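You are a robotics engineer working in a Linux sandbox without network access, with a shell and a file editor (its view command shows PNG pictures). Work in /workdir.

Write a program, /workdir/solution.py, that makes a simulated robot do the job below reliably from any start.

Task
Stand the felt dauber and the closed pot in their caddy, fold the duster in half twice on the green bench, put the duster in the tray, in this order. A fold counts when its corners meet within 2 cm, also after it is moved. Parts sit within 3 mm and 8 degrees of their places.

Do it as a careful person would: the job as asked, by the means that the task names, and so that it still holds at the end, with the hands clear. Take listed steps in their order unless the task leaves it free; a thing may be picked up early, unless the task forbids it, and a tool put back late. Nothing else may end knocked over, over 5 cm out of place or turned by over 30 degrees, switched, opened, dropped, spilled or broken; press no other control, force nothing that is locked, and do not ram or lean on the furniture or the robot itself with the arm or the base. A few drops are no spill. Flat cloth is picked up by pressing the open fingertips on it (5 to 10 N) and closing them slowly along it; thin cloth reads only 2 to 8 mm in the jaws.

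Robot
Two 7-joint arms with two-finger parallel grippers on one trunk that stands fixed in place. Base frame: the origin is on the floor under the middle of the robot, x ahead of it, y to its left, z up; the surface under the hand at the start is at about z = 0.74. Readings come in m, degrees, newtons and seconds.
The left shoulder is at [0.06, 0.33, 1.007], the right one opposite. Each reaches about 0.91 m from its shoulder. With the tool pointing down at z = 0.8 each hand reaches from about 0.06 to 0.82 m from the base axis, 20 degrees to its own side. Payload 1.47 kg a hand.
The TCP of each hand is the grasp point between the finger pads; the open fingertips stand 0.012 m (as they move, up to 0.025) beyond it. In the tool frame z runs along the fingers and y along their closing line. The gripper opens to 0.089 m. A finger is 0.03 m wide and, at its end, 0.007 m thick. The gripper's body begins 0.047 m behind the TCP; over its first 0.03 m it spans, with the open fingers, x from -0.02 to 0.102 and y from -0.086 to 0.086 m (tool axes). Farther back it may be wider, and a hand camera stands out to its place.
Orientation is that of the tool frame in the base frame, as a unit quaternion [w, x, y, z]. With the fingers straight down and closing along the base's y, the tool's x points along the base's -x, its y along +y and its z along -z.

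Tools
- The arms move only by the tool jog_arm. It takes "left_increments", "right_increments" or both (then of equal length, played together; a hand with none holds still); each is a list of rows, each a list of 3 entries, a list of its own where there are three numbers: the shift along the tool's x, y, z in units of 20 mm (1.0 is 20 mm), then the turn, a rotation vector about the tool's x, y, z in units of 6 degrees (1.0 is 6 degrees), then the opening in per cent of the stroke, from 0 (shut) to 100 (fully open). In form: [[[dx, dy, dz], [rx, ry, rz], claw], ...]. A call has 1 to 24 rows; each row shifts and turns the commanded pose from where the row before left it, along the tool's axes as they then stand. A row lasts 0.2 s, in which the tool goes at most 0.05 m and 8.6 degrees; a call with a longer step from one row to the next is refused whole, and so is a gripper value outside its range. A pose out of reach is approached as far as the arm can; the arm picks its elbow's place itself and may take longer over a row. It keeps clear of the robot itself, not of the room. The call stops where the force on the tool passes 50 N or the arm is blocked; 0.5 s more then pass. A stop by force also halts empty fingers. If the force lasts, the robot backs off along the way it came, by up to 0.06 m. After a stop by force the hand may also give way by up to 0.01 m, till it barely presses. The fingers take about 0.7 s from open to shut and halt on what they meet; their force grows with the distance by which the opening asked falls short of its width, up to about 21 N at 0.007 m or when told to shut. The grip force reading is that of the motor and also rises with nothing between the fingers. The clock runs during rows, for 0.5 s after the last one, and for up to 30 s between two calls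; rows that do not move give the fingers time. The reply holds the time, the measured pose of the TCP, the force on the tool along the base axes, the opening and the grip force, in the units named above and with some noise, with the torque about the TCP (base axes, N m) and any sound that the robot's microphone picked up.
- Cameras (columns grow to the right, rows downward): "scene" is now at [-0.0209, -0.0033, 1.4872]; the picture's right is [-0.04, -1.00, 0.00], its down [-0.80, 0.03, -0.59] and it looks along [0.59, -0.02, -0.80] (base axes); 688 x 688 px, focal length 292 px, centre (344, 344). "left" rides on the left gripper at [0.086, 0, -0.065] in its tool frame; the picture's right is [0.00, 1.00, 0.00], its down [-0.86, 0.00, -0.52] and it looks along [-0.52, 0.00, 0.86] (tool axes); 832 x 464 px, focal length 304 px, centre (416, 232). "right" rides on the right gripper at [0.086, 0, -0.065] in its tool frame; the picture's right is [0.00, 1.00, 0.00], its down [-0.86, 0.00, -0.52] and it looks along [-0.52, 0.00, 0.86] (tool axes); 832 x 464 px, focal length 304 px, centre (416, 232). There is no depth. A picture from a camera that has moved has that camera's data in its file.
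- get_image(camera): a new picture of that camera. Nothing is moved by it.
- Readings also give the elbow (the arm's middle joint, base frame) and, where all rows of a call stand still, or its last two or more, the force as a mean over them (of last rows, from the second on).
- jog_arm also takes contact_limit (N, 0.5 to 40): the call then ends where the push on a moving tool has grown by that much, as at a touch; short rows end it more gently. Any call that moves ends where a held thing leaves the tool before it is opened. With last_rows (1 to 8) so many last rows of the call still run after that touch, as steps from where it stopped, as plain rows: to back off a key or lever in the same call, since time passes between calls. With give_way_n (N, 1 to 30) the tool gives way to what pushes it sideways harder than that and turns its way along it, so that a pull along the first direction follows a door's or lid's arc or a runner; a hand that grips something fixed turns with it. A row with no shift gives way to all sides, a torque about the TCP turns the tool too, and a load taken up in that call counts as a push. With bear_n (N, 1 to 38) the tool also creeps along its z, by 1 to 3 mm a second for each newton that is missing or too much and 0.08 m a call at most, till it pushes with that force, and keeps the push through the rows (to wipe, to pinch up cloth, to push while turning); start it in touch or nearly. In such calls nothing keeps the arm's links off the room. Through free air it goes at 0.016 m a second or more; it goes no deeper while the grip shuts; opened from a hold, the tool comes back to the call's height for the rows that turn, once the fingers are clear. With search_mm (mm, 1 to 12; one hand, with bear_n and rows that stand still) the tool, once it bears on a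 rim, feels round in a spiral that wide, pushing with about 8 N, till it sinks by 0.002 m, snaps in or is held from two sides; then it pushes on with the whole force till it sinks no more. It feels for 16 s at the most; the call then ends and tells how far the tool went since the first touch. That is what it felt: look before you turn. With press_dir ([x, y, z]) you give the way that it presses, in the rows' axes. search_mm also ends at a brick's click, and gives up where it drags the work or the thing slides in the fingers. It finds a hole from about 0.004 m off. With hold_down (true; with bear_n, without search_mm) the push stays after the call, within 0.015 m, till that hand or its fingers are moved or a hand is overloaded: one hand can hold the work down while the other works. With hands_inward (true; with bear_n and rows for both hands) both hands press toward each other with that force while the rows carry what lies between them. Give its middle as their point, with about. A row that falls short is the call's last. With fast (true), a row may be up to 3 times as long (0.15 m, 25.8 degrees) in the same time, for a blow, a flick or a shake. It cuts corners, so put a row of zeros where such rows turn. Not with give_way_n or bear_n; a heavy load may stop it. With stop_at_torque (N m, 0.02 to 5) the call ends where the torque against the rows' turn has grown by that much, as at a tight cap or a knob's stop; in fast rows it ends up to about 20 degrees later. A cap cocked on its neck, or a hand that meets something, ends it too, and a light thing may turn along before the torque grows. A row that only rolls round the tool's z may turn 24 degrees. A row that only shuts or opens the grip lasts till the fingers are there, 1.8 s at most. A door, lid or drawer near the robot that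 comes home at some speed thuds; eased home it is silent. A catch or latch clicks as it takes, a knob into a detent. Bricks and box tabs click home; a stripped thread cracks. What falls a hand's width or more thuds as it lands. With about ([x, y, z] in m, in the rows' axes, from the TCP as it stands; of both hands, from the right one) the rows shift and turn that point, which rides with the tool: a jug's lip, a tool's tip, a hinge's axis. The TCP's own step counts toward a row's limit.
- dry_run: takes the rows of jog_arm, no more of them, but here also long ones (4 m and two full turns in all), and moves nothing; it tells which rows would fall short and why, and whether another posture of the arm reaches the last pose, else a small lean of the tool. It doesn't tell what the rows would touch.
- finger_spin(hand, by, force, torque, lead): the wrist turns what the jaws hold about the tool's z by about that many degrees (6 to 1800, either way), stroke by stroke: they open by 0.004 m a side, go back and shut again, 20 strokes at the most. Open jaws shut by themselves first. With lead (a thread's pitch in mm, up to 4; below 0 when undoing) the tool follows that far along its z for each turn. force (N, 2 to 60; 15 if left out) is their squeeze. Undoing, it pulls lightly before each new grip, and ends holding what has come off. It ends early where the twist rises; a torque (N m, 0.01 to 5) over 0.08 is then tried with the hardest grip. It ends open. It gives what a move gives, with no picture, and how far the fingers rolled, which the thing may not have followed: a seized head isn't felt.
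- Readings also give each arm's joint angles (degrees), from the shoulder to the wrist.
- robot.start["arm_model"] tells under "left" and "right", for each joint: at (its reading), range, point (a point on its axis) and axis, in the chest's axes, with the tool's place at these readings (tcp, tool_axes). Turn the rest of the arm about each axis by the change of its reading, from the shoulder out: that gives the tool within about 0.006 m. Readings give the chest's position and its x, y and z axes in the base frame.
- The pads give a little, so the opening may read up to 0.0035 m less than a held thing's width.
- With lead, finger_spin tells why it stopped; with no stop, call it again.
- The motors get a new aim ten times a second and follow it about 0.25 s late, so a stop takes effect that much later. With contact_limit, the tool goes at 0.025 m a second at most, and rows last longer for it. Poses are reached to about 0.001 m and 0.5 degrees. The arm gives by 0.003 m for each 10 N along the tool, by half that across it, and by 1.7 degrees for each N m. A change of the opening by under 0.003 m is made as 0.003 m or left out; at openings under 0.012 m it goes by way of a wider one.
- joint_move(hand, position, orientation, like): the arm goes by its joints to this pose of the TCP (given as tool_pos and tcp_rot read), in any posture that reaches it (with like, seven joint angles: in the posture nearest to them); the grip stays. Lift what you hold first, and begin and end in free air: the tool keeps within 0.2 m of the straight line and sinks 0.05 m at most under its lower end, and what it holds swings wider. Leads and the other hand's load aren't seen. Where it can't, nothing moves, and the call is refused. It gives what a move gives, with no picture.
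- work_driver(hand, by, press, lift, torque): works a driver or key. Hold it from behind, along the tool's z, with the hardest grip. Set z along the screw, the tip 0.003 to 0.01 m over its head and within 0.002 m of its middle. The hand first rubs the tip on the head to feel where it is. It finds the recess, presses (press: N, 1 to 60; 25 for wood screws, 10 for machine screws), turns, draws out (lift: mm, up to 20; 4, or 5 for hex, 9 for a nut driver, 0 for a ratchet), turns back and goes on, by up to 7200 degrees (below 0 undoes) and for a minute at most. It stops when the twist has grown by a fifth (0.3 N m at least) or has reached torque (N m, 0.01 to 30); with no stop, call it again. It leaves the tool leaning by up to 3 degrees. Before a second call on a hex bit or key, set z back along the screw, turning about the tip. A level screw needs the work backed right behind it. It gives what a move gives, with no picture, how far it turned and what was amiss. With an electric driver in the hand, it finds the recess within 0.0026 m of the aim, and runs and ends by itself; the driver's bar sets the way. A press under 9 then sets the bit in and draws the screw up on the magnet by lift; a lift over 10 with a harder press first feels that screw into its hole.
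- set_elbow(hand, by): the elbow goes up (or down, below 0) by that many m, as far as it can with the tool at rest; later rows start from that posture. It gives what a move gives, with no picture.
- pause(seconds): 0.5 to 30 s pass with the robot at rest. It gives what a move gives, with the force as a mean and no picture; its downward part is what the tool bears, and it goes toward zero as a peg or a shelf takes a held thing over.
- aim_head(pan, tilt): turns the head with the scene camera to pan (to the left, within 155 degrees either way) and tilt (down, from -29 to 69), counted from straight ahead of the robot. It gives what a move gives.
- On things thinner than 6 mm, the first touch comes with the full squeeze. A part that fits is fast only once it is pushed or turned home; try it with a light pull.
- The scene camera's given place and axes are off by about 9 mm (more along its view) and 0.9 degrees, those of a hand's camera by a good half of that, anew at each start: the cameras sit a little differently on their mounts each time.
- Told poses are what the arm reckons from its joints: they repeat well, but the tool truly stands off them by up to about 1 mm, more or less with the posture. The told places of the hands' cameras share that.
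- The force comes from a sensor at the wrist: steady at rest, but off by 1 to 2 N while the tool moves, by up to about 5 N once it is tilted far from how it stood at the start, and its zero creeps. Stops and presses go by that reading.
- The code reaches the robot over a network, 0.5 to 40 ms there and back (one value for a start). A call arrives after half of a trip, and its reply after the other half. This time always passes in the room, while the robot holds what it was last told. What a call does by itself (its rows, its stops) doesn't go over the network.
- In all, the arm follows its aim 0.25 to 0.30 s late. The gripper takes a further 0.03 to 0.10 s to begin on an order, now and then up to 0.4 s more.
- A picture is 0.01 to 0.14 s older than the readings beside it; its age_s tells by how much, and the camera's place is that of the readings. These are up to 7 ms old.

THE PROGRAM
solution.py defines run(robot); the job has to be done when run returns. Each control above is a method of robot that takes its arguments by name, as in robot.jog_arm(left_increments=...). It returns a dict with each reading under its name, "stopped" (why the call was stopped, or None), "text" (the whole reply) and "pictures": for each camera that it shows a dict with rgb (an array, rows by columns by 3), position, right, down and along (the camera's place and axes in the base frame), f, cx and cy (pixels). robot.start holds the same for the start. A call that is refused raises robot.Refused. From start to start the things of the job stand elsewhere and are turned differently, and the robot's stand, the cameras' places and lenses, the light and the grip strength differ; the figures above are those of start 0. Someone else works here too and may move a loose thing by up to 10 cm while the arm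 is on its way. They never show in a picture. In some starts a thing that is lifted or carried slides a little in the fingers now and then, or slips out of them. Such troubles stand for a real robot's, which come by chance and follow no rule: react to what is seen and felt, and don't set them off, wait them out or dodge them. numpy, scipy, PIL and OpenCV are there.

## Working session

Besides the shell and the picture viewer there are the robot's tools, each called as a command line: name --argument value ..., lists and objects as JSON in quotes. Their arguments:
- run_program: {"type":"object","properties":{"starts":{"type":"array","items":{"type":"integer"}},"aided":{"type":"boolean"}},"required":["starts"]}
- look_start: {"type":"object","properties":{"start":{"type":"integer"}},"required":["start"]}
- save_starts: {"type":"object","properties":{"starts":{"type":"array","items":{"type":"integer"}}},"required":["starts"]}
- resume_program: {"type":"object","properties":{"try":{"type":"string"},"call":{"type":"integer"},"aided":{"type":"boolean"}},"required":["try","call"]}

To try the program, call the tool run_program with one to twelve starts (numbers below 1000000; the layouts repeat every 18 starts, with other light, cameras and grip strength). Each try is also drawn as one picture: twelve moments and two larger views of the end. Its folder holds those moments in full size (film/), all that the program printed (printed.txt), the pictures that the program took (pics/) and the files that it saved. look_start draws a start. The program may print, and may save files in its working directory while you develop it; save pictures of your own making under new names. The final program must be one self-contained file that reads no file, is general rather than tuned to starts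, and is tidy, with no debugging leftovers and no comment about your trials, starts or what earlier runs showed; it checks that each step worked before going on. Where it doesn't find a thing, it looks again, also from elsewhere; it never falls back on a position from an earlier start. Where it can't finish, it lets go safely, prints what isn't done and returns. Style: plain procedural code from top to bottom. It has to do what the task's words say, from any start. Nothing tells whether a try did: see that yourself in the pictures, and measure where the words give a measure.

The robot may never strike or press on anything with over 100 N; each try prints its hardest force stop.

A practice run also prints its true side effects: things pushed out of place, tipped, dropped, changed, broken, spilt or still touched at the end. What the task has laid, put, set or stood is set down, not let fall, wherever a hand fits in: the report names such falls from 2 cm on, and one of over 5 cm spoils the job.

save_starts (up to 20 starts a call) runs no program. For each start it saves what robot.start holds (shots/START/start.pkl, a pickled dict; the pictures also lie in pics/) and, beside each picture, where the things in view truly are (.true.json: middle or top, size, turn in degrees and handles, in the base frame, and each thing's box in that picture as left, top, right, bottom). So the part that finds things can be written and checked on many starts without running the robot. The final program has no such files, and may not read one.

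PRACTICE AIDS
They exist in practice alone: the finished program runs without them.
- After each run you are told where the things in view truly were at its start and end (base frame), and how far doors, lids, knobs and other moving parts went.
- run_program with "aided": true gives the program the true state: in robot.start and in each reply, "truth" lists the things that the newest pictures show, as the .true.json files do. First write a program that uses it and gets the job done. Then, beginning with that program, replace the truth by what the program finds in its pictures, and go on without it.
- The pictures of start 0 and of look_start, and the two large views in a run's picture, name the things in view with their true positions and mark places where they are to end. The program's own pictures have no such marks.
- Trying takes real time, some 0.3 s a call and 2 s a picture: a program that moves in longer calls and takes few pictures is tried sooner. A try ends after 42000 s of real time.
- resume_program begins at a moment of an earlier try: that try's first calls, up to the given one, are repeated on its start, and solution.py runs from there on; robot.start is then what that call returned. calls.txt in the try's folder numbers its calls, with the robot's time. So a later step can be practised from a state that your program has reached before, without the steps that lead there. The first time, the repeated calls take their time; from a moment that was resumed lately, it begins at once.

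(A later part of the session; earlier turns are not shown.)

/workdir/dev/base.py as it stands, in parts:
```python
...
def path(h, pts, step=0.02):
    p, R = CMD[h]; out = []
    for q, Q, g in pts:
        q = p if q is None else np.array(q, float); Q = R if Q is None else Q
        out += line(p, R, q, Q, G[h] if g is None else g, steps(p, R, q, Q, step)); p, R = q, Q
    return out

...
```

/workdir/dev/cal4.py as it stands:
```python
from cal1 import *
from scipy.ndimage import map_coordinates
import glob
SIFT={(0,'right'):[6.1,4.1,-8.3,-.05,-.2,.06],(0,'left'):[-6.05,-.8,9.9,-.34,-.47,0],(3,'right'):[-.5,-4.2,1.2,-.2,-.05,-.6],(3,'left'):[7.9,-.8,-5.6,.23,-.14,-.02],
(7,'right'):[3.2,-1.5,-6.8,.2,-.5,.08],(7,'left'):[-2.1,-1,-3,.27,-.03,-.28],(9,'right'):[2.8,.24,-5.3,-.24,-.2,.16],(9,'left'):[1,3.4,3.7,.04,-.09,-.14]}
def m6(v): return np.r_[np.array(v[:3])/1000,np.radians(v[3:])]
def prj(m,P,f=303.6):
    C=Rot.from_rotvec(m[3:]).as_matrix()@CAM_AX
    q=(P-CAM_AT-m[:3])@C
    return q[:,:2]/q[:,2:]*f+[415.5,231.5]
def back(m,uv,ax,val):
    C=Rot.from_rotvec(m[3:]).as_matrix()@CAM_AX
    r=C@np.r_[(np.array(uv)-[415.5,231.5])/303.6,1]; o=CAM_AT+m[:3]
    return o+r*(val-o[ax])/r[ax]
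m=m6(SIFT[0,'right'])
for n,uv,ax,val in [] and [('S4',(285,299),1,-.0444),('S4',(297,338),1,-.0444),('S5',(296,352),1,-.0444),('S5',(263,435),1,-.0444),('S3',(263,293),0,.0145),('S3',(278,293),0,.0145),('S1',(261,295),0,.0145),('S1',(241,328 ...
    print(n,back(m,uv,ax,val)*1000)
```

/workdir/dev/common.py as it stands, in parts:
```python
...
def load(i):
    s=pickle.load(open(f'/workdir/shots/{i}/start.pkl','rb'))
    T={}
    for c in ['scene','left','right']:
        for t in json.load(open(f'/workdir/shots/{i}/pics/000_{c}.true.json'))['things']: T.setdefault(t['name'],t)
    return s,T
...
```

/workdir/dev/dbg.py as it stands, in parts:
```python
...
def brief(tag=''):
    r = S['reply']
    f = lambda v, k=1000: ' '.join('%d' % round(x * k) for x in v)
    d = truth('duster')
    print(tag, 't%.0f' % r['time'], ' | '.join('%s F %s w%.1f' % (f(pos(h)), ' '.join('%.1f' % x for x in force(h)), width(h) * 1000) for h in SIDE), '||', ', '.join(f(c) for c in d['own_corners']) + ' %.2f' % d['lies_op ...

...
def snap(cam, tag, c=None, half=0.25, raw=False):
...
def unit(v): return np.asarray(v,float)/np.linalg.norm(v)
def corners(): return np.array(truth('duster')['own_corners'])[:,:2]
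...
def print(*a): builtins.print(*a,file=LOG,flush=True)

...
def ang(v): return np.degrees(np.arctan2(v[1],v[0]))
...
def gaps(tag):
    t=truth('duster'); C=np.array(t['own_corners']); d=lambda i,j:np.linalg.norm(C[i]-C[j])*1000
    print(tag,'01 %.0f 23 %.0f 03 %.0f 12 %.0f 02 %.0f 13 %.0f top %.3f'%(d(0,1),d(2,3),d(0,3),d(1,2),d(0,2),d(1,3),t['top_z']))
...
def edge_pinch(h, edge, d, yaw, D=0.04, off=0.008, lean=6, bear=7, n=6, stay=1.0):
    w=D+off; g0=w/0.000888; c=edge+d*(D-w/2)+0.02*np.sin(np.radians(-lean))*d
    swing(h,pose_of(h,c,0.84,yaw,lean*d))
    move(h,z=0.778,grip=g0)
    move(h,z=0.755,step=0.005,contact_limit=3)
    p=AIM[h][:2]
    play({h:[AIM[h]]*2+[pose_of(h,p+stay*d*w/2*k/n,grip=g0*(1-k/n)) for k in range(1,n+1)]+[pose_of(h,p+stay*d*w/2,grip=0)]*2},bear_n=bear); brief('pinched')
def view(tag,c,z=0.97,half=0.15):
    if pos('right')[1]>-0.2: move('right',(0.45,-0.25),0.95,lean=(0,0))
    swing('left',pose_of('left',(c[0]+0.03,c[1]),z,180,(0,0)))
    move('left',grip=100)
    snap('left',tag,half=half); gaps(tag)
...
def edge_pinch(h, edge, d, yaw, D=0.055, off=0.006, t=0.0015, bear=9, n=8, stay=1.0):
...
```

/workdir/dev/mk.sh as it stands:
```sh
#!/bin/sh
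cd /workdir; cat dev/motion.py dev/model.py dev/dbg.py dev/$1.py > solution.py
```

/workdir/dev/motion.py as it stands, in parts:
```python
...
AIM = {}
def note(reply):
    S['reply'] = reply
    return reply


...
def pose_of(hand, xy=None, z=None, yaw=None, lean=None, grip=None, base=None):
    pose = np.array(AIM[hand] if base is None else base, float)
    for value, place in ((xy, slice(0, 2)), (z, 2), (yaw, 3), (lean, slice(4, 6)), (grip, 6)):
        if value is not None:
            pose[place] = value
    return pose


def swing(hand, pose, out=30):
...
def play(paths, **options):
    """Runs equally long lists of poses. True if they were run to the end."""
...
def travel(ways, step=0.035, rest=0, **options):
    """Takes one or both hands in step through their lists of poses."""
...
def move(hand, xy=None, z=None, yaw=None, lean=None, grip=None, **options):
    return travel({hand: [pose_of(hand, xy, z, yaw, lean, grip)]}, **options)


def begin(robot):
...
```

View /workdir/runs/029_start3/dbg.jpg

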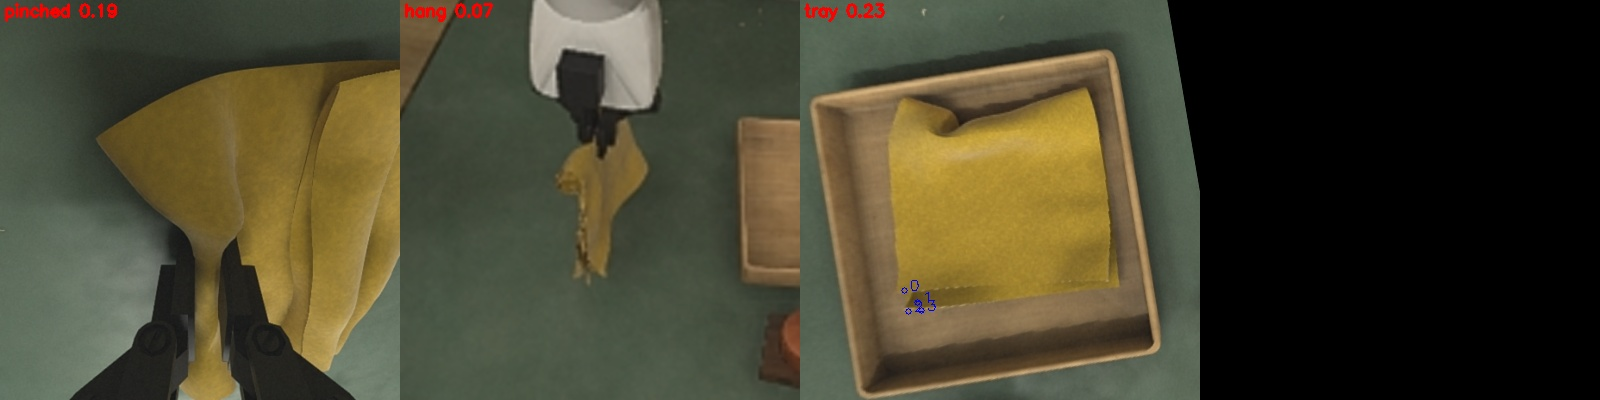

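```bash
cd /workdir; cat >> dev/dbg.py <<'EOF'
def fold2c(D=0.04,lat=0.025,extra=0.0,stroke=True):
    C=corners(); a=(C[0]+C[1])/2; b=(C[2]+C[3])/2; L=np.linalg.norm(a-b)
    e=unit(a-b); th=ang(e)-90; n=np.array([e[1],-e[0]]); h='left'
    edge=a+lat*n; d=-e
    edge_pinch(h,edge,d,180+th,D=D); snap(h,'pinched',raw=True)
    R=L/2-D+extra
    def foot(s,z,l,g=0): return pose_of(h,edge+(s+0.025*np.sin(np.radians(l)))*d,0.742+z+0.025*np.cos(np.radians(l)),lean=-l*d,grip=g)
    arc=lambda A:[foot(D+R-R*np.cos(np.radians(p)),R*np.sin(np.radians(p)),np.interp(p,[60,150],[0,30])) for p in A]
    travel({h:arc([15,30,45,60,75,90])},0.02); brief('up'); gaps('up')
    travel({h:arc([105,120,135,150,162,172])},0.02); brief('laid'); gaps('laid')
    s=D+2*R
    travel({h:[foot(s,0.016,30,25)]*3+[foot(s+0.025,0.055,30,25),foot(s+0.025,0.08,0,25)]},0.02); brief('open')
    view('fold2',edge+0.22*d+0.05*n)
    if stroke:
        swing(h,pose_of(h,edge+(s-0.022)*d,0.80,180+th,8*d)); move(h,z=0.776,grip=0)
        move(h,z=0.75,step=0.005,contact_limit=3); p=AIM[h][:2]
        play({h:[AIM[h]]*2+[pose_of(h,p+d*w/2,grip=w/0.000888,lean=np.degrees(min(0.14,0.005/w))*d) for w in np.linspace(0.014,0.08,8)]},bear_n=4); brief('stroked')
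        move(h,z=0.82)
        view('stroked',edge+0.22*d+0.05*n)
EOF
cat > dev/e21.py <<'EOF'
def run(robot):
    begin(robot); note(robot.pause(seconds=0.5))
    fold2c(0.036)
EOF
dev/mk.sh e21
```

```text
(no output)
```

resume_program --try "025_start3" --call 76 --aided true

```text
start 3: the program ran to its end; ended at 184 s after 21 calls; force stops 0; side effects: none; picture: runs/030_start3/film.png
truly, at the start (base frame, m): caddy middle [0.4, -0.1, 0.748], turned -90.0 degrees; turned pot middle [0.301, -0.05, 0.759], turned 38.0 degrees; turned lid middle [0.372, 0.063, 0.756], turned -110.0 degrees; felt dauber middle [0.384, -0.203, 0.767], turned 22.0 degrees; duster middle [0.463, 0.233, 0.756], its own corners [[0.508, 0.251, 0.741], [0.549, 0.168, 0.761], [0.335, 0.225, 0.741], [0.469, 0.322, 0.741]], 29% lying open; green bench top [0.59, -0.22, 0.74], turned 180.0 degrees; tray top [0.589, -0.086, 0.745], turned -80.0 degrees; maple pillar middle [0.362, -0.273, 0.822], turned -90.0 degrees; maple pillar middle [0.362, -0.321, 0.822], turned -90.0 degrees; maple pillar middle [0.362, -0.369, 0.822], turned -90.0 degrees; red candle middle [0.308, -0.273, 0.78], turned -90.0 degrees; red candle middle [0.308, -0.321, 0.78], turned -90.0 degrees; maple pillar middle [0.362, -0.417, 0.822], turned -90.0 degrees; vane wheel middle [0.528, -0.33, 0.763], turned -90.0 degrees; pillar rack middle [0.335, -0.345, 0.752], turned -90.0 degrees; red candle middle [0.308, -0.369, 0.78], turned -90.0 degrees
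truly, at the end (base frame, m): caddy middle [0.4, -0.1, 0.748], turned -90.0 degrees; turned pot middle [0.4, -0.073, 0.763], turned 39.0 degrees; turned lid middle [0.4, -0.073, 0.79], turned -110.0 degrees; felt dauber middle [0.399, -0.142, 0.771], turned 22.0 degrees; duster middle [0.465, 0.17, 0.745], its own corners [[0.397, 0.096, 0.747], [0.396, 0.091, 0.749], [0.396, 0.093, 0.742], [0.396, 0.093, 0.741]], 27% lying open; green bench top [0.59, -0.22, 0.74], turned 180.0 degrees; tray top [0.589, -0.086, 0.745], turned -80.0 degrees; maple pillar middle [0.362, -0.273, 0.822], turned -90.0 degrees; maple pillar middle [0.362, -0.321, 0.822], turned -90.0 degrees; maple pillar middle [0.362, -0.369, 0.822], turned -90.0 degrees; vane wheel middle [0.528, -0.33, 0.763], turned -90.0 degrees; red candle middle [0.308, -0.273, 0.78], turned -90.0 degrees; maple pillar middle [0.362, -0.417, 0.822], turned -90.0 degrees; red candle middle [0.308, -0.321, 0.78], turned -90.0 degrees; pillar rack middle [0.335, -0.345, 0.752], turned -90.0 degrees; red candle middle [0.308, -0.369, 0.78], turned -90.0 degrees
```

```bash
cd /workdir; cat runs/030_start3/log.txt
```

```text
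press t160 420 382 765 F -2.0 0.1 7.4 w42.4 | 449 -250 948 F 0.2 0.0 0.1 w18.0 || 395 400 741, 396 393 742, 400 88 741, 401 87 741 0.49
torque [0.02, 0.12, 0.02]
pinched t163 422 363 766 F -0.7 2.5 11.0 w6.7 | 449 -250 948 F 0.2 0.2 0.3 w18.0 || 397 364 742, 403 365 753, 399 90 741, 399 88 741 0.46
up t166 421 237 882 F 0.2 0.2 -0.3 w5.6 | 449 -250 948 F 0.3 0.1 -0.2 w18.0 || 396 243 856, 398 242 863, 399 89 741, 400 87 741 0.29
up 01 7 23 2 03 194 12 196 02 192 13 197 top 0.876
laid t168 424 111 778 F 0.0 -0.3 0.3 w5.3 | 449 -250 948 F 0.2 0.1 -0.1 w18.0 || 398 126 755, 400 123 761, 401 88 742, 400 86 741 0.26
laid 01 7 23 2 03 42 12 40 02 40 13 42 top 0.779
open t171 423 98 844 F 0.2 0.1 -0.2 w22.3 | 449 -250 948 F 0.5 0.1 -0.1 w18.0 || 398 116 754, 399 93 757, 399 86 742, 399 86 741 0.26
fold2 01 23 23 1 03 33 12 17 02 32 13 17 top 0.779
stroked t180 425 106 766 F 0.5 0.2 0.3 w79.6 | 449 -250 948 F 0.1 0.0 -0.1 w18.0 || 397 96 747, 396 91 749, 396 93 742, 396 93 741 0.27
stroked 01 5 23 1 03 7 12 7 02 6 13 8 top 0.779
```

View /workdir/runs/030_start3/dbg.jpg

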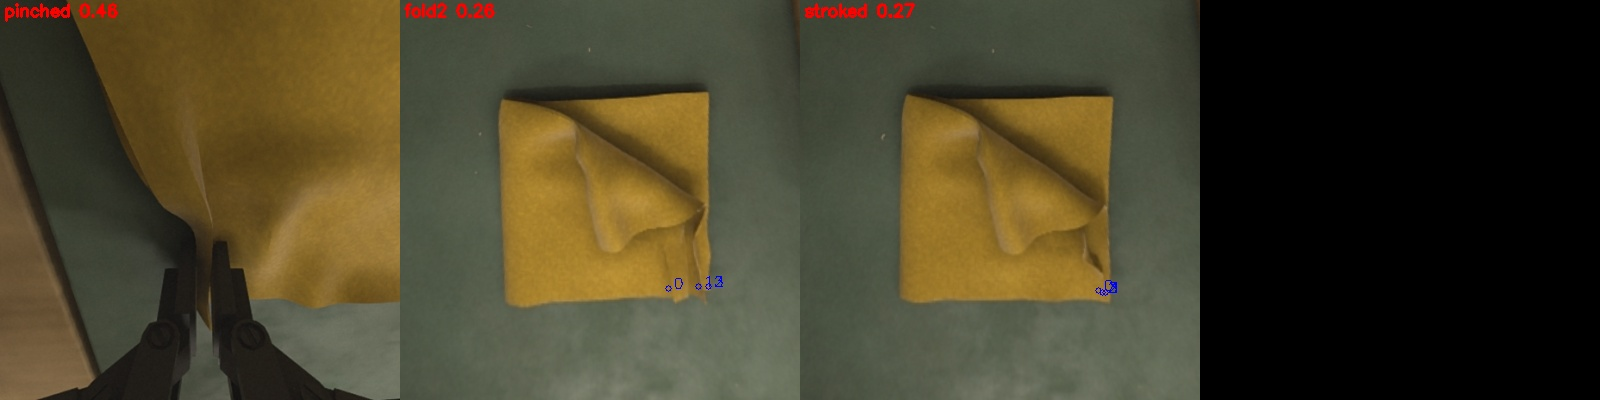

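```bash
cd /workdir; python3 - <<'EOF'
s=open('dev/dbg.py').read()
s=s.replace("""    if stroke:
        swing(h,pose_of(h,edge+(s-0.022)*d,0.80,180+th,8*d))""","""    for la in stroke:
        swing(h,pose_of(h,a+la*n+(s-0.022)*d,0.80,180+th,8*d))""")
open('dev/dbg.py','w').write(s)
EOF
cat > dev/e21.py <<'EOF'
def run(robot):
    begin(robot); note(robot.pause(seconds=0.5))
    fold2c(0.045,0.07,stroke=[0.07,0.02])
EOF
dev/mk.sh e21
```

```text
(no output)
```

resume_program --try "025_start3" --call 76 --aided true

```text
start 3: the program ran to its end; ended at 193 s after 29 calls; force stops 0; side effects: none; picture: runs/031_start3/film.png
truly, at the start (base frame, m): caddy middle [0.4, -0.1, 0.748], turned -90.0 degrees; turned pot middle [0.301, -0.05, 0.759], turned 38.0 degrees; turned lid middle [0.372, 0.063, 0.756], turned -110.0 degrees; felt dauber middle [0.384, -0.203, 0.767], turned 22.0 degrees; duster middle [0.463, 0.233, 0.756], its own corners [[0.508, 0.251, 0.741], [0.549, 0.168, 0.761], [0.335, 0.225, 0.741], [0.469, 0.322, 0.741]], 29% lying open; green bench top [0.59, -0.22, 0.74], turned 180.0 degrees; tray top [0.589, -0.086, 0.745], turned -80.0 degrees; maple pillar middle [0.362, -0.273, 0.822], turned -90.0 degrees; maple pillar middle [0.362, -0.321, 0.822], turned -90.0 degrees; maple pillar middle [0.362, -0.369, 0.822], turned -90.0 degrees; red candle middle [0.308, -0.273, 0.78], turned -90.0 degrees; red candle middle [0.308, -0.321, 0.78], turned -90.0 degrees; maple pillar middle [0.362, -0.417, 0.822], turned -90.0 degrees; vane wheel middle [0.528, -0.33, 0.763], turned -90.0 degrees; pillar rack middle [0.335, -0.345, 0.752], turned -90.0 degrees; red candle middle [0.308, -0.369, 0.78], turned -90.0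 degrees
truly, at the end (base frame, m): caddy middle [0.4, -0.1, 0.748], turned -90.0 degrees; turned pot middle [0.4, -0.073, 0.763], turned 39.0 degrees; turned lid middle [0.4, -0.073, 0.79], turned -110.0 degrees; felt dauber middle [0.399, -0.142, 0.771], turned 22.0 degrees; duster middle [0.471, 0.156, 0.743], its own corners [[0.399, 0.071, 0.743], [0.388, 0.085, 0.742], [0.395, 0.098, 0.741], [0.396, 0.098, 0.741]], 27% lying open; green bench top [0.59, -0.22, 0.74], turned 180.0 degrees; tray top [0.589, -0.086, 0.745], turned -80.0 degrees; maple pillar middle [0.362, -0.273, 0.822], turned -90.0 degrees; maple pillar middle [0.362, -0.321, 0.822], turned -90.0 degrees; maple pillar middle [0.362, -0.369, 0.822], turned -90.0 degrees; vane wheel middle [0.528, -0.33, 0.763], turned -90.0 degrees; red candle middle [0.308, -0.273, 0.78], turned -90.0 degrees; maple pillar middle [0.362, -0.417, 0.822], turned -90.0 degrees; red candle middle [0.308, -0.321, 0.78], turned -90.0 degrees; pillar rack middle [0.335, -0.345, 0.752], turned -90.0 degrees; red candle middle [0.308, -0.369, 0.78], turned -90.0 degrees
```

```bash
cd /workdir; cat runs/031_start3/log.txt | sed 's/| 4[45][09] -250.*||/|/'
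```

```text
press t160 465 378 764 F -3.1 0.3 8.8 w51.6 | 395 400 741, 396 393 742, 400 88 741, 401 87 741 0.49
torque [0.11, 0.1, 0.06]
pinched t163 468 354 766 F -0.6 2.4 9.7 w2.9 | 415 387 743, 417 383 746, 399 92 742, 399 89 741 0.44
up t166 466 238 873 F 0.4 -0.3 -0.1 w2.9 | 401 261 850, 412 267 860, 399 91 742, 399 89 741 0.29
up 01 16 23 2 03 204 12 212 02 201 13 215 top 0.878
laid t168 468 121 775 F 0.4 -0.2 0.4 w2.9 | 403 150 760, 409 146 766, 401 91 742, 399 88 741 0.25
laid 01 9 23 4 03 65 12 61 02 62 13 64 top 0.787
open t171 468 106 845 F -0.1 -0.1 -0.2 w22.8 | 399 96 760, 403 80 751, 399 89 742, 399 88 741 0.26
fold2 01 19 23 1 03 21 12 13 02 19 13 13 top 0.767
stroked t180 470 116 765 F 0.5 -0.4 -0.1 w80.4 | 398 69 746, 395 77 742, 398 91 741, 399 91 740 0.26
stroked 01 19 23 1 03 28 12 16 02 29 13 15 top 0.760
stroked t189 420 115 765 F 0.2 -0.2 0.0 w80.0 | 399 71 743, 388 85 742, 395 98 741, 396 98 741 0.27
stroked 01 18 23 1 03 27 12 15 02 27 13 15 top 0.759
```

View /workdir/runs/031_start3/dbg.jpg

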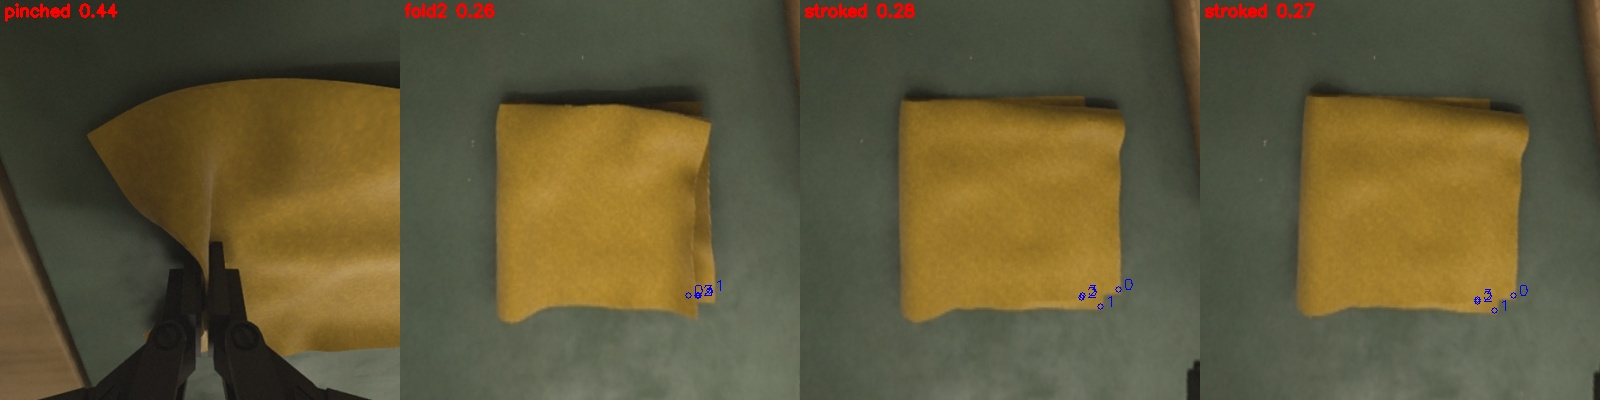

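```bash
cd /workdir; cat dev/common.py; cat dev/cal5.py; ls shots | tr '\n' ' '; ls shots/0 shots/0/pics
```

```text
import pickle,json,cv2,numpy as np
def load(i):
    s=pickle.load(open(f'/workdir/shots/{i}/start.pkl','rb'))
    T={}
    for c in ['scene','left','right']:
        for t in json.load(open(f'/workdir/shots/{i}/pics/000_{c}.true.json'))['things']: T.setdefault(t['name'],t)
    return s,T
def proj(p,P):
    P=np.atleast_2d(P)-np.array(p['position'])
    z=P@np.array(p['along'])
    return np.stack([p['cx']+p['f']*(P@np.array(p['right']))/z,p['cy']+p['f']*(P@np.array(p['down']))/z],1)
def ortho(p,c,half,z=0.74,res=0.001):
    n=int(2*half/res)
    g=(np.arange(n)-n/2)*res
    X=c[0]-g[:,None]+0*g[None,:]; Y=c[1]-g[None,:]+0*g[:,None]
    uv=proj(p,np.stack([X.ravel(),Y.ravel(),np.full(X.size,z)],1)).astype(np.float32)
    return cv2.remap(p['rgb'],uv[:,0].reshape(n,n),uv[:,1].reshape(n,n),cv2.INTER_CUBIC)
def o2p(P,c,half,res=0.001):
    n=int(2*half/res)
    return (int(round(n/2-(P[1]-c[1])/res)),int(round(n/2-(P[0]-c[0])/res)))
def loadpic(f):
    p=json.load(open(f[:-4]+'.json')); p['rgb']=cv2.imread(f)[:,:,::-1].copy()
    for k in ['position','right','down','along']: p[k]=np.array(p[k])
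    return p
from cal4 import *
def model(q):
    x1,y1,x2,y2,x3,z3,z4,x5=q
    segs=[((x1,y1,9),(x1,y1,-3),8,-1),((x2,y2,-8),(x2,y2,-23),12,-1),((x3,-51,z3),(x3,-48,z3),5,1),((11,-44.4,z4),(-8,-44.4,z4),10,1),((x5,-44.4,5),(x5,-44.4,-21),16,1)]
    P=[];D=[];Sg=[]
    for s in (1,-1):
        for a,b,n,sg in segs:
            a=np.array(a)*[1,s,1]/1000;b=np.array(b)*[1,s,1]/1000
            P.append(np.linspace(a,b,n)); D.append(np.tile((b-a)/np.linalg.norm(b-a),(n,1))); Sg+= [sg*s]*n
    return np.vstack(P),np.vstack(D),np.array(Sg)
def normals(m,P,D,Sg):
    u=prj(m,P); t=prj(m,P+D*1e-3)-u; t/=np.linalg.norm(t,axis=1,keepdims=True)
    return u,np.c_[t[:,1],-t[:,0]]*Sg[:,None]
def samp(g,U): return map_coordinates(g,[U[...,1],U[...,0]],order=1,mode='nearest')
def edges(g,u,n,r):
    s=np.arange(-r,r+.01,.25)
    pr=samp(g,u[:,None]+n[:,None]*(s+.75)[None,:,None])-samp(g,u[:,None]+n[:,None]*(s-.75)[None,:,None])
    k=np.clip(pr.argmax(1),1,len(s)-2); i=np.arange(len(k))
    a,b,c=pr[i,k-1],pr[i,k],pr[i,k+1]
    return u+n*(s[k]+.25*np.clip(.5*(a-c)/np.minimum(a-2*b+c,-1e-9),-1,1))[:,None],b
def fit(rgb,q):
    P,D,Sg=model(q)
    g=cv2.GaussianBlur(rgb.astype(np.float32).mean(2),(0,0),.8)
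    gl=np.log(cv2.GaussianBlur(g,(0,0),1.2)+10)
    best=(-1e9,)
    G=np.stack(np.meshgrid(*[np.arange(-.016,.0161,.001)]*3),-1).reshape(-1,3)
    _,n=normals(np.zeros(6),P,D,Sg)
    qq=(P[None]-CAM_AT-G[:,None])@CAM_AX; U=qq[...,:2]/qq[...,2:]*303.6+[415.5,231.5]
    sc=np.clip(samp(gl,U+2.5*n)-samp(gl,U-2.5*n),-.3,.3).mean(1)
    m=np.r_[G[sc.argmax()],0,0,0]
    for r in (5,3,2):
        u,n=normals(m,P,D,Sg); e,w=edges(g,u,n,r); w=np.clip(w/8,0,1)
        f=lambda x:np.r_[w*((prj(x,P)-e)*n).sum(1),x[3:]/np.radians(.35)*.3]
        R=least_squares(f,m,loss='cauchy',f_scale=.4,x_scale=[.001]*3+[.003]*3); m=R.x
    return m,e,n,w,np.median(np.abs(R.fun[:-3])),sc.max()
q=np.array([14.5,-52.4,12.5,-55,14.5,11.15,10.6,-13.4])
if __name__=='__main__':
  for it in range(2):
    obs=[]
    for (st,h),v in SIFT.items():
        V=views(f'runs/007_start{st}',h)
        m,e,n,w,res,sc=fit(np.mean([x['rgb'] for x in V],0),q); obs.append((m,e,n,w,m6(v)))
        m1=fit(V[0]['rgb'],q)[0]
        print(st,h,(m[:3]*1000).round(1),np.degrees(m[3:]).round(2),round(res,2),round(sc,2),'sift',v,'single',(m1[:3]*1000).round(1),np.degrees(m1[3:]).round(2))
    for i in range(18):
        s,T=load(i)
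        for h in ('left','right'):
            m,e,n,w,res,sc=fit(s['pictures'][h]['rgb'],q); obs.append((m,e,n,w,None))
            if res>.25 or sc<.24: print('bad',i,h,res,sc)
    ms=np.array([o[0] for o in obs[8:]]); print('mean',ms.mean(0)[:3]*1000,np.degrees(ms.mean(0)[3:]),'sd',ms.std(0)[:3]*1000,np.degrees(ms.std(0)[3:]))
    def F(x):
        P=model(x[:8])[0]; out=[]
        for k,(m,e,n,w,s) in enumerate(obs):
            mm=x[8+6*k:14+6*k]*1e-3
            out.append(w*((prj(mm,P)-e)*n).sum(1))
            out.append(mm[3:]/np.radians(.35)*.3 if s is None else (mm-s)/np.r_[[.001]*3,[np.radians(.15)]*3]*.3)
        out.append((x[:8]-q)*.1)
        return np.concatenate(out)
    R=least_squares(F,np.r_[q,np.concatenate([o[0] for o in obs])*1000],loss='soft_l1',f_scale=.4,max_nfev=12)
    q=R.x[:8]; print('q',q)
0 1 10 11 12 13 14 15 16 17 2 3 4 5 6 7 8 9 shots/0:
pics
start.pkl

shots/0/pics:
000_left.json
000_left.png
000_left.true.json
000_right.json
000_right.png
000_right.true.json
000_scene.json
000_scene.png
000_scene.true.json
```

```bash
cd /workdir; python3 - <<'EOF'
import cv2,numpy as np,glob
ims=[]
for i in (0,9):
    f=lambda c:cv2.imread(glob.glob(f'shots/{i}/pics/*{c}.png')[0])
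    ims.append(np.hstack([cv2.resize(f('scene'),(464,464))[:380],cv2.resize(f('left'),(681,380)),cv2.resize(f('right'),(681,380))]))
cv2.imwrite('dev/v.jpg',np.vstack(ims))
EOF
```

```text
(no output)
```

View /workdir/dev/v.jpg

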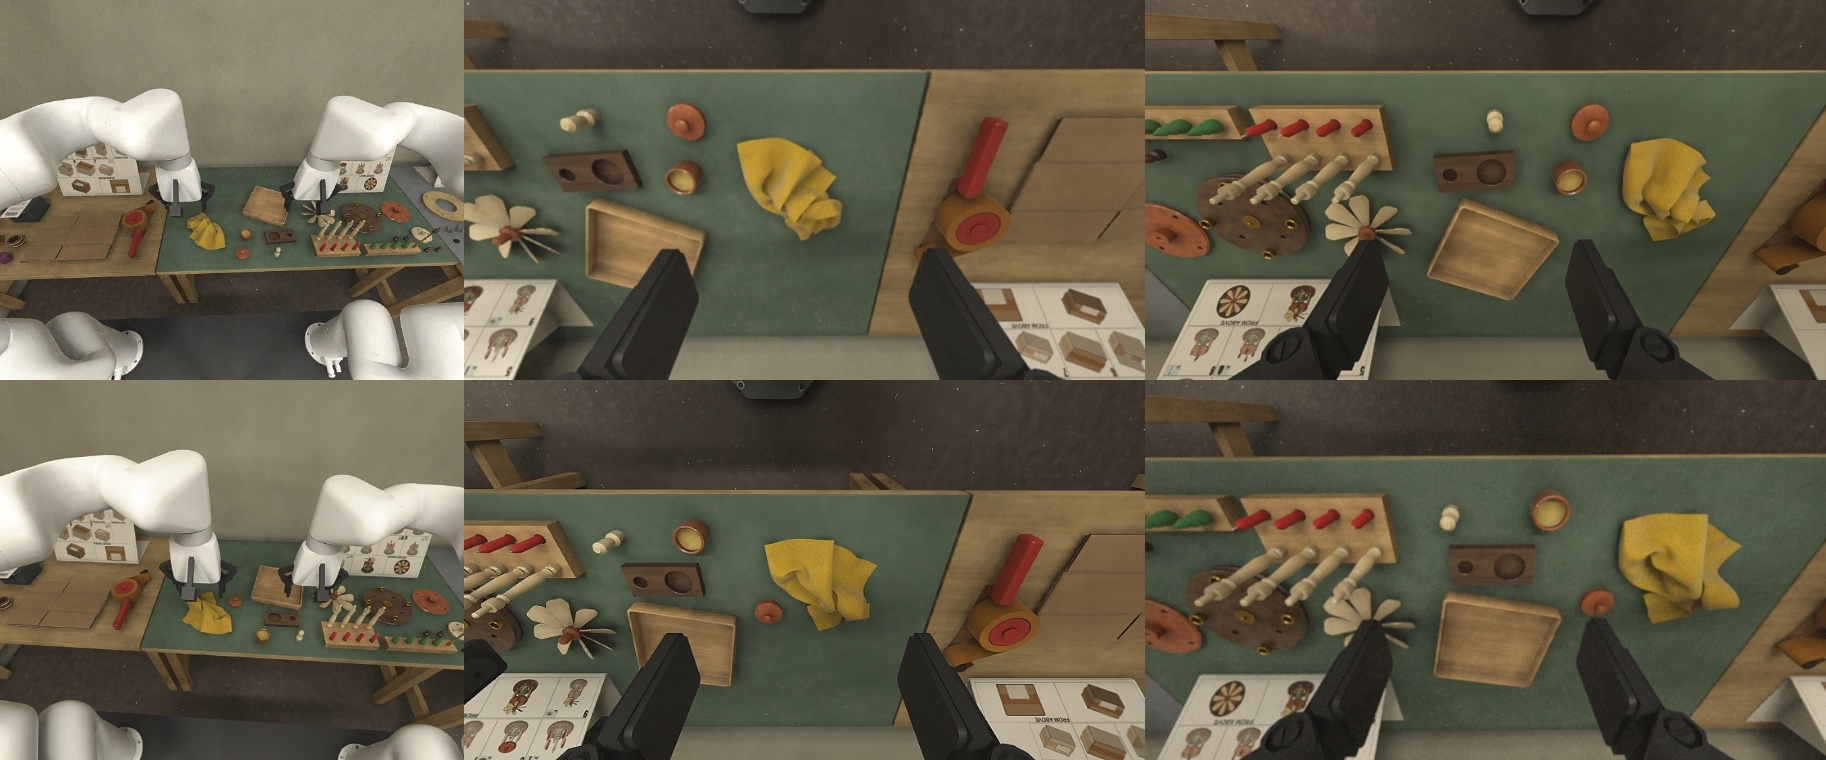

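```bash
cd /workdir; sed -n 1,14p dev/cal4.py | cut -c1-220; python3 - <<'EOF'
import sys; sys.path.insert(0,'dev')
from common import *
s,T=load(0)
for n in ['caddy','tray','turned pot','turned lid','felt dauber']: print({k:v for k,v in T[n].items() if k not in('box',)})
R=[]
for i in range(18):
    s,T=load(i)
    for h in ('left','right'):
        L=np.log(cv2.GaussianBlur(s['pictures'][h]['rgb'].astype(np.float32),(0,0),1)+4)
        F=np.dstack([L[...,0]-L[...,1],L[...,2]-L[...,1],L[...,1]])
        g=(F[...,0]<-0.1)&(F[...,1]<0.03); R.append(np.r_[np.median(F[g],0),g.mean()])
R=np.array(R); print(R.min(0),R.max(0))
d=pickle.load(open('runs/008_start0/log.pkl','rb')); print(type(d),len(d), d[0].keys() if isinstance(d,list) and isinstance(d[0],dict) else type(d[0]))
d=pickle.load(open('runs/007_start0/log.pkl','rb')); print(len(d), type(d[0]))
print(set(tuple(load(i)[1][n].get('size',())) for i in range(18) for n in ['caddy','tray','turned pot','turned lid','felt dauber'] if n in load(i)[1]))
EOF
```

```text
from cal1 import *
from scipy.ndimage import map_coordinates
import glob
SIFT={(0,'right'):[6.1,4.1,-8.3,-.05,-.2,.06],(0,'left'):[-6.05,-.8,9.9,-.34,-.47,0],(3,'right'):[-.5,-4.2,1.2,-.2,-.05,-.6],(3,'left'):[7.9,-.8,-5.6,.23,-.14,-.02],
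(7,'right'):[3.2,-1.5,-6.8,.2,-.5,.08],(7,'left'):[-2.1,-1,-3,.27,-.03,-.28],(9,'right'):[2.8,.24,-5.3,-.24,-.2,.16],(9,'left'):[1,3.4,3.7,.04,-.09,-.14]}
def m6(v): return np.r_[np.array(v[:3])/1000,np.radians(v[3:])]
def prj(m,P,f=303.6):
    C=Rot.from_rotvec(m[3:]).as_matrix()@CAM_AX
    q=(P-CAM_AT-m[:3])@C
    return q[:,:2]/q[:,2:]*f+[415.5,231.5]
def back(m,uv,ax,val):
    C=Rot.from_rotvec(m[3:]).as_matrix()@CAM_AX
    r=C@np.r_[(np.array(uv)-[415.5,231.5])/303.6,1]; o=CAM_AT+m[:3]
    return o+r*(val-o[ax])/r[ax]
{'name': 'caddy', 'centre': [0.496, -0.263, 0.748], 'size': [0.135, 0.068, 0.016], 'yaw': -86.0, 'tilt': 0, 'foot_top_z': [0.74, 0.756]}
{'name': 'tray', 'top': [0.69, -0.236, 0.745], 'size': [0.2, 0.2], 'yaw': -115.0}
{'name': 'turned pot', 'centre': [0.501, -0.103, 0.759], 'size': [0.049, 0.049, 0.038], 'yaw': -87.0, 'tilt': 0, 'foot_top_z': [0.74, 0.778]}
{'name': 'turned lid', 'centre': [0.41, -0.083, 0.756], 'size': [0.056, 0.056, 0.032], 'yaw': -51.0, 'tilt': 0, 'foot_top_z': [0.74, 0.772]}
{'name': 'felt dauber', 'centre': [0.403, -0.231, 0.767], 'size': [0.024, 0.024, 0.054], 'yaw': -127.0, 'tilt': 0, 'foot_top_z': [0.74, 0.794]}
[-2.06275940e-01 -4.55506325e-01  4.21353865e+00  6.47587865e-05] [-0.10267448 -0.11404753  4.62101936  0.4627896 ]
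<class 'list'> 14 <class 'tuple'>
21 <class 'tuple'>
{(0.056, 0.056, 0.032), (0.049, 0.049, 0.038), (0.024, 0.024, 0.054), (0.135, 0.068, 0.016), (0.2, 0.2)}
```

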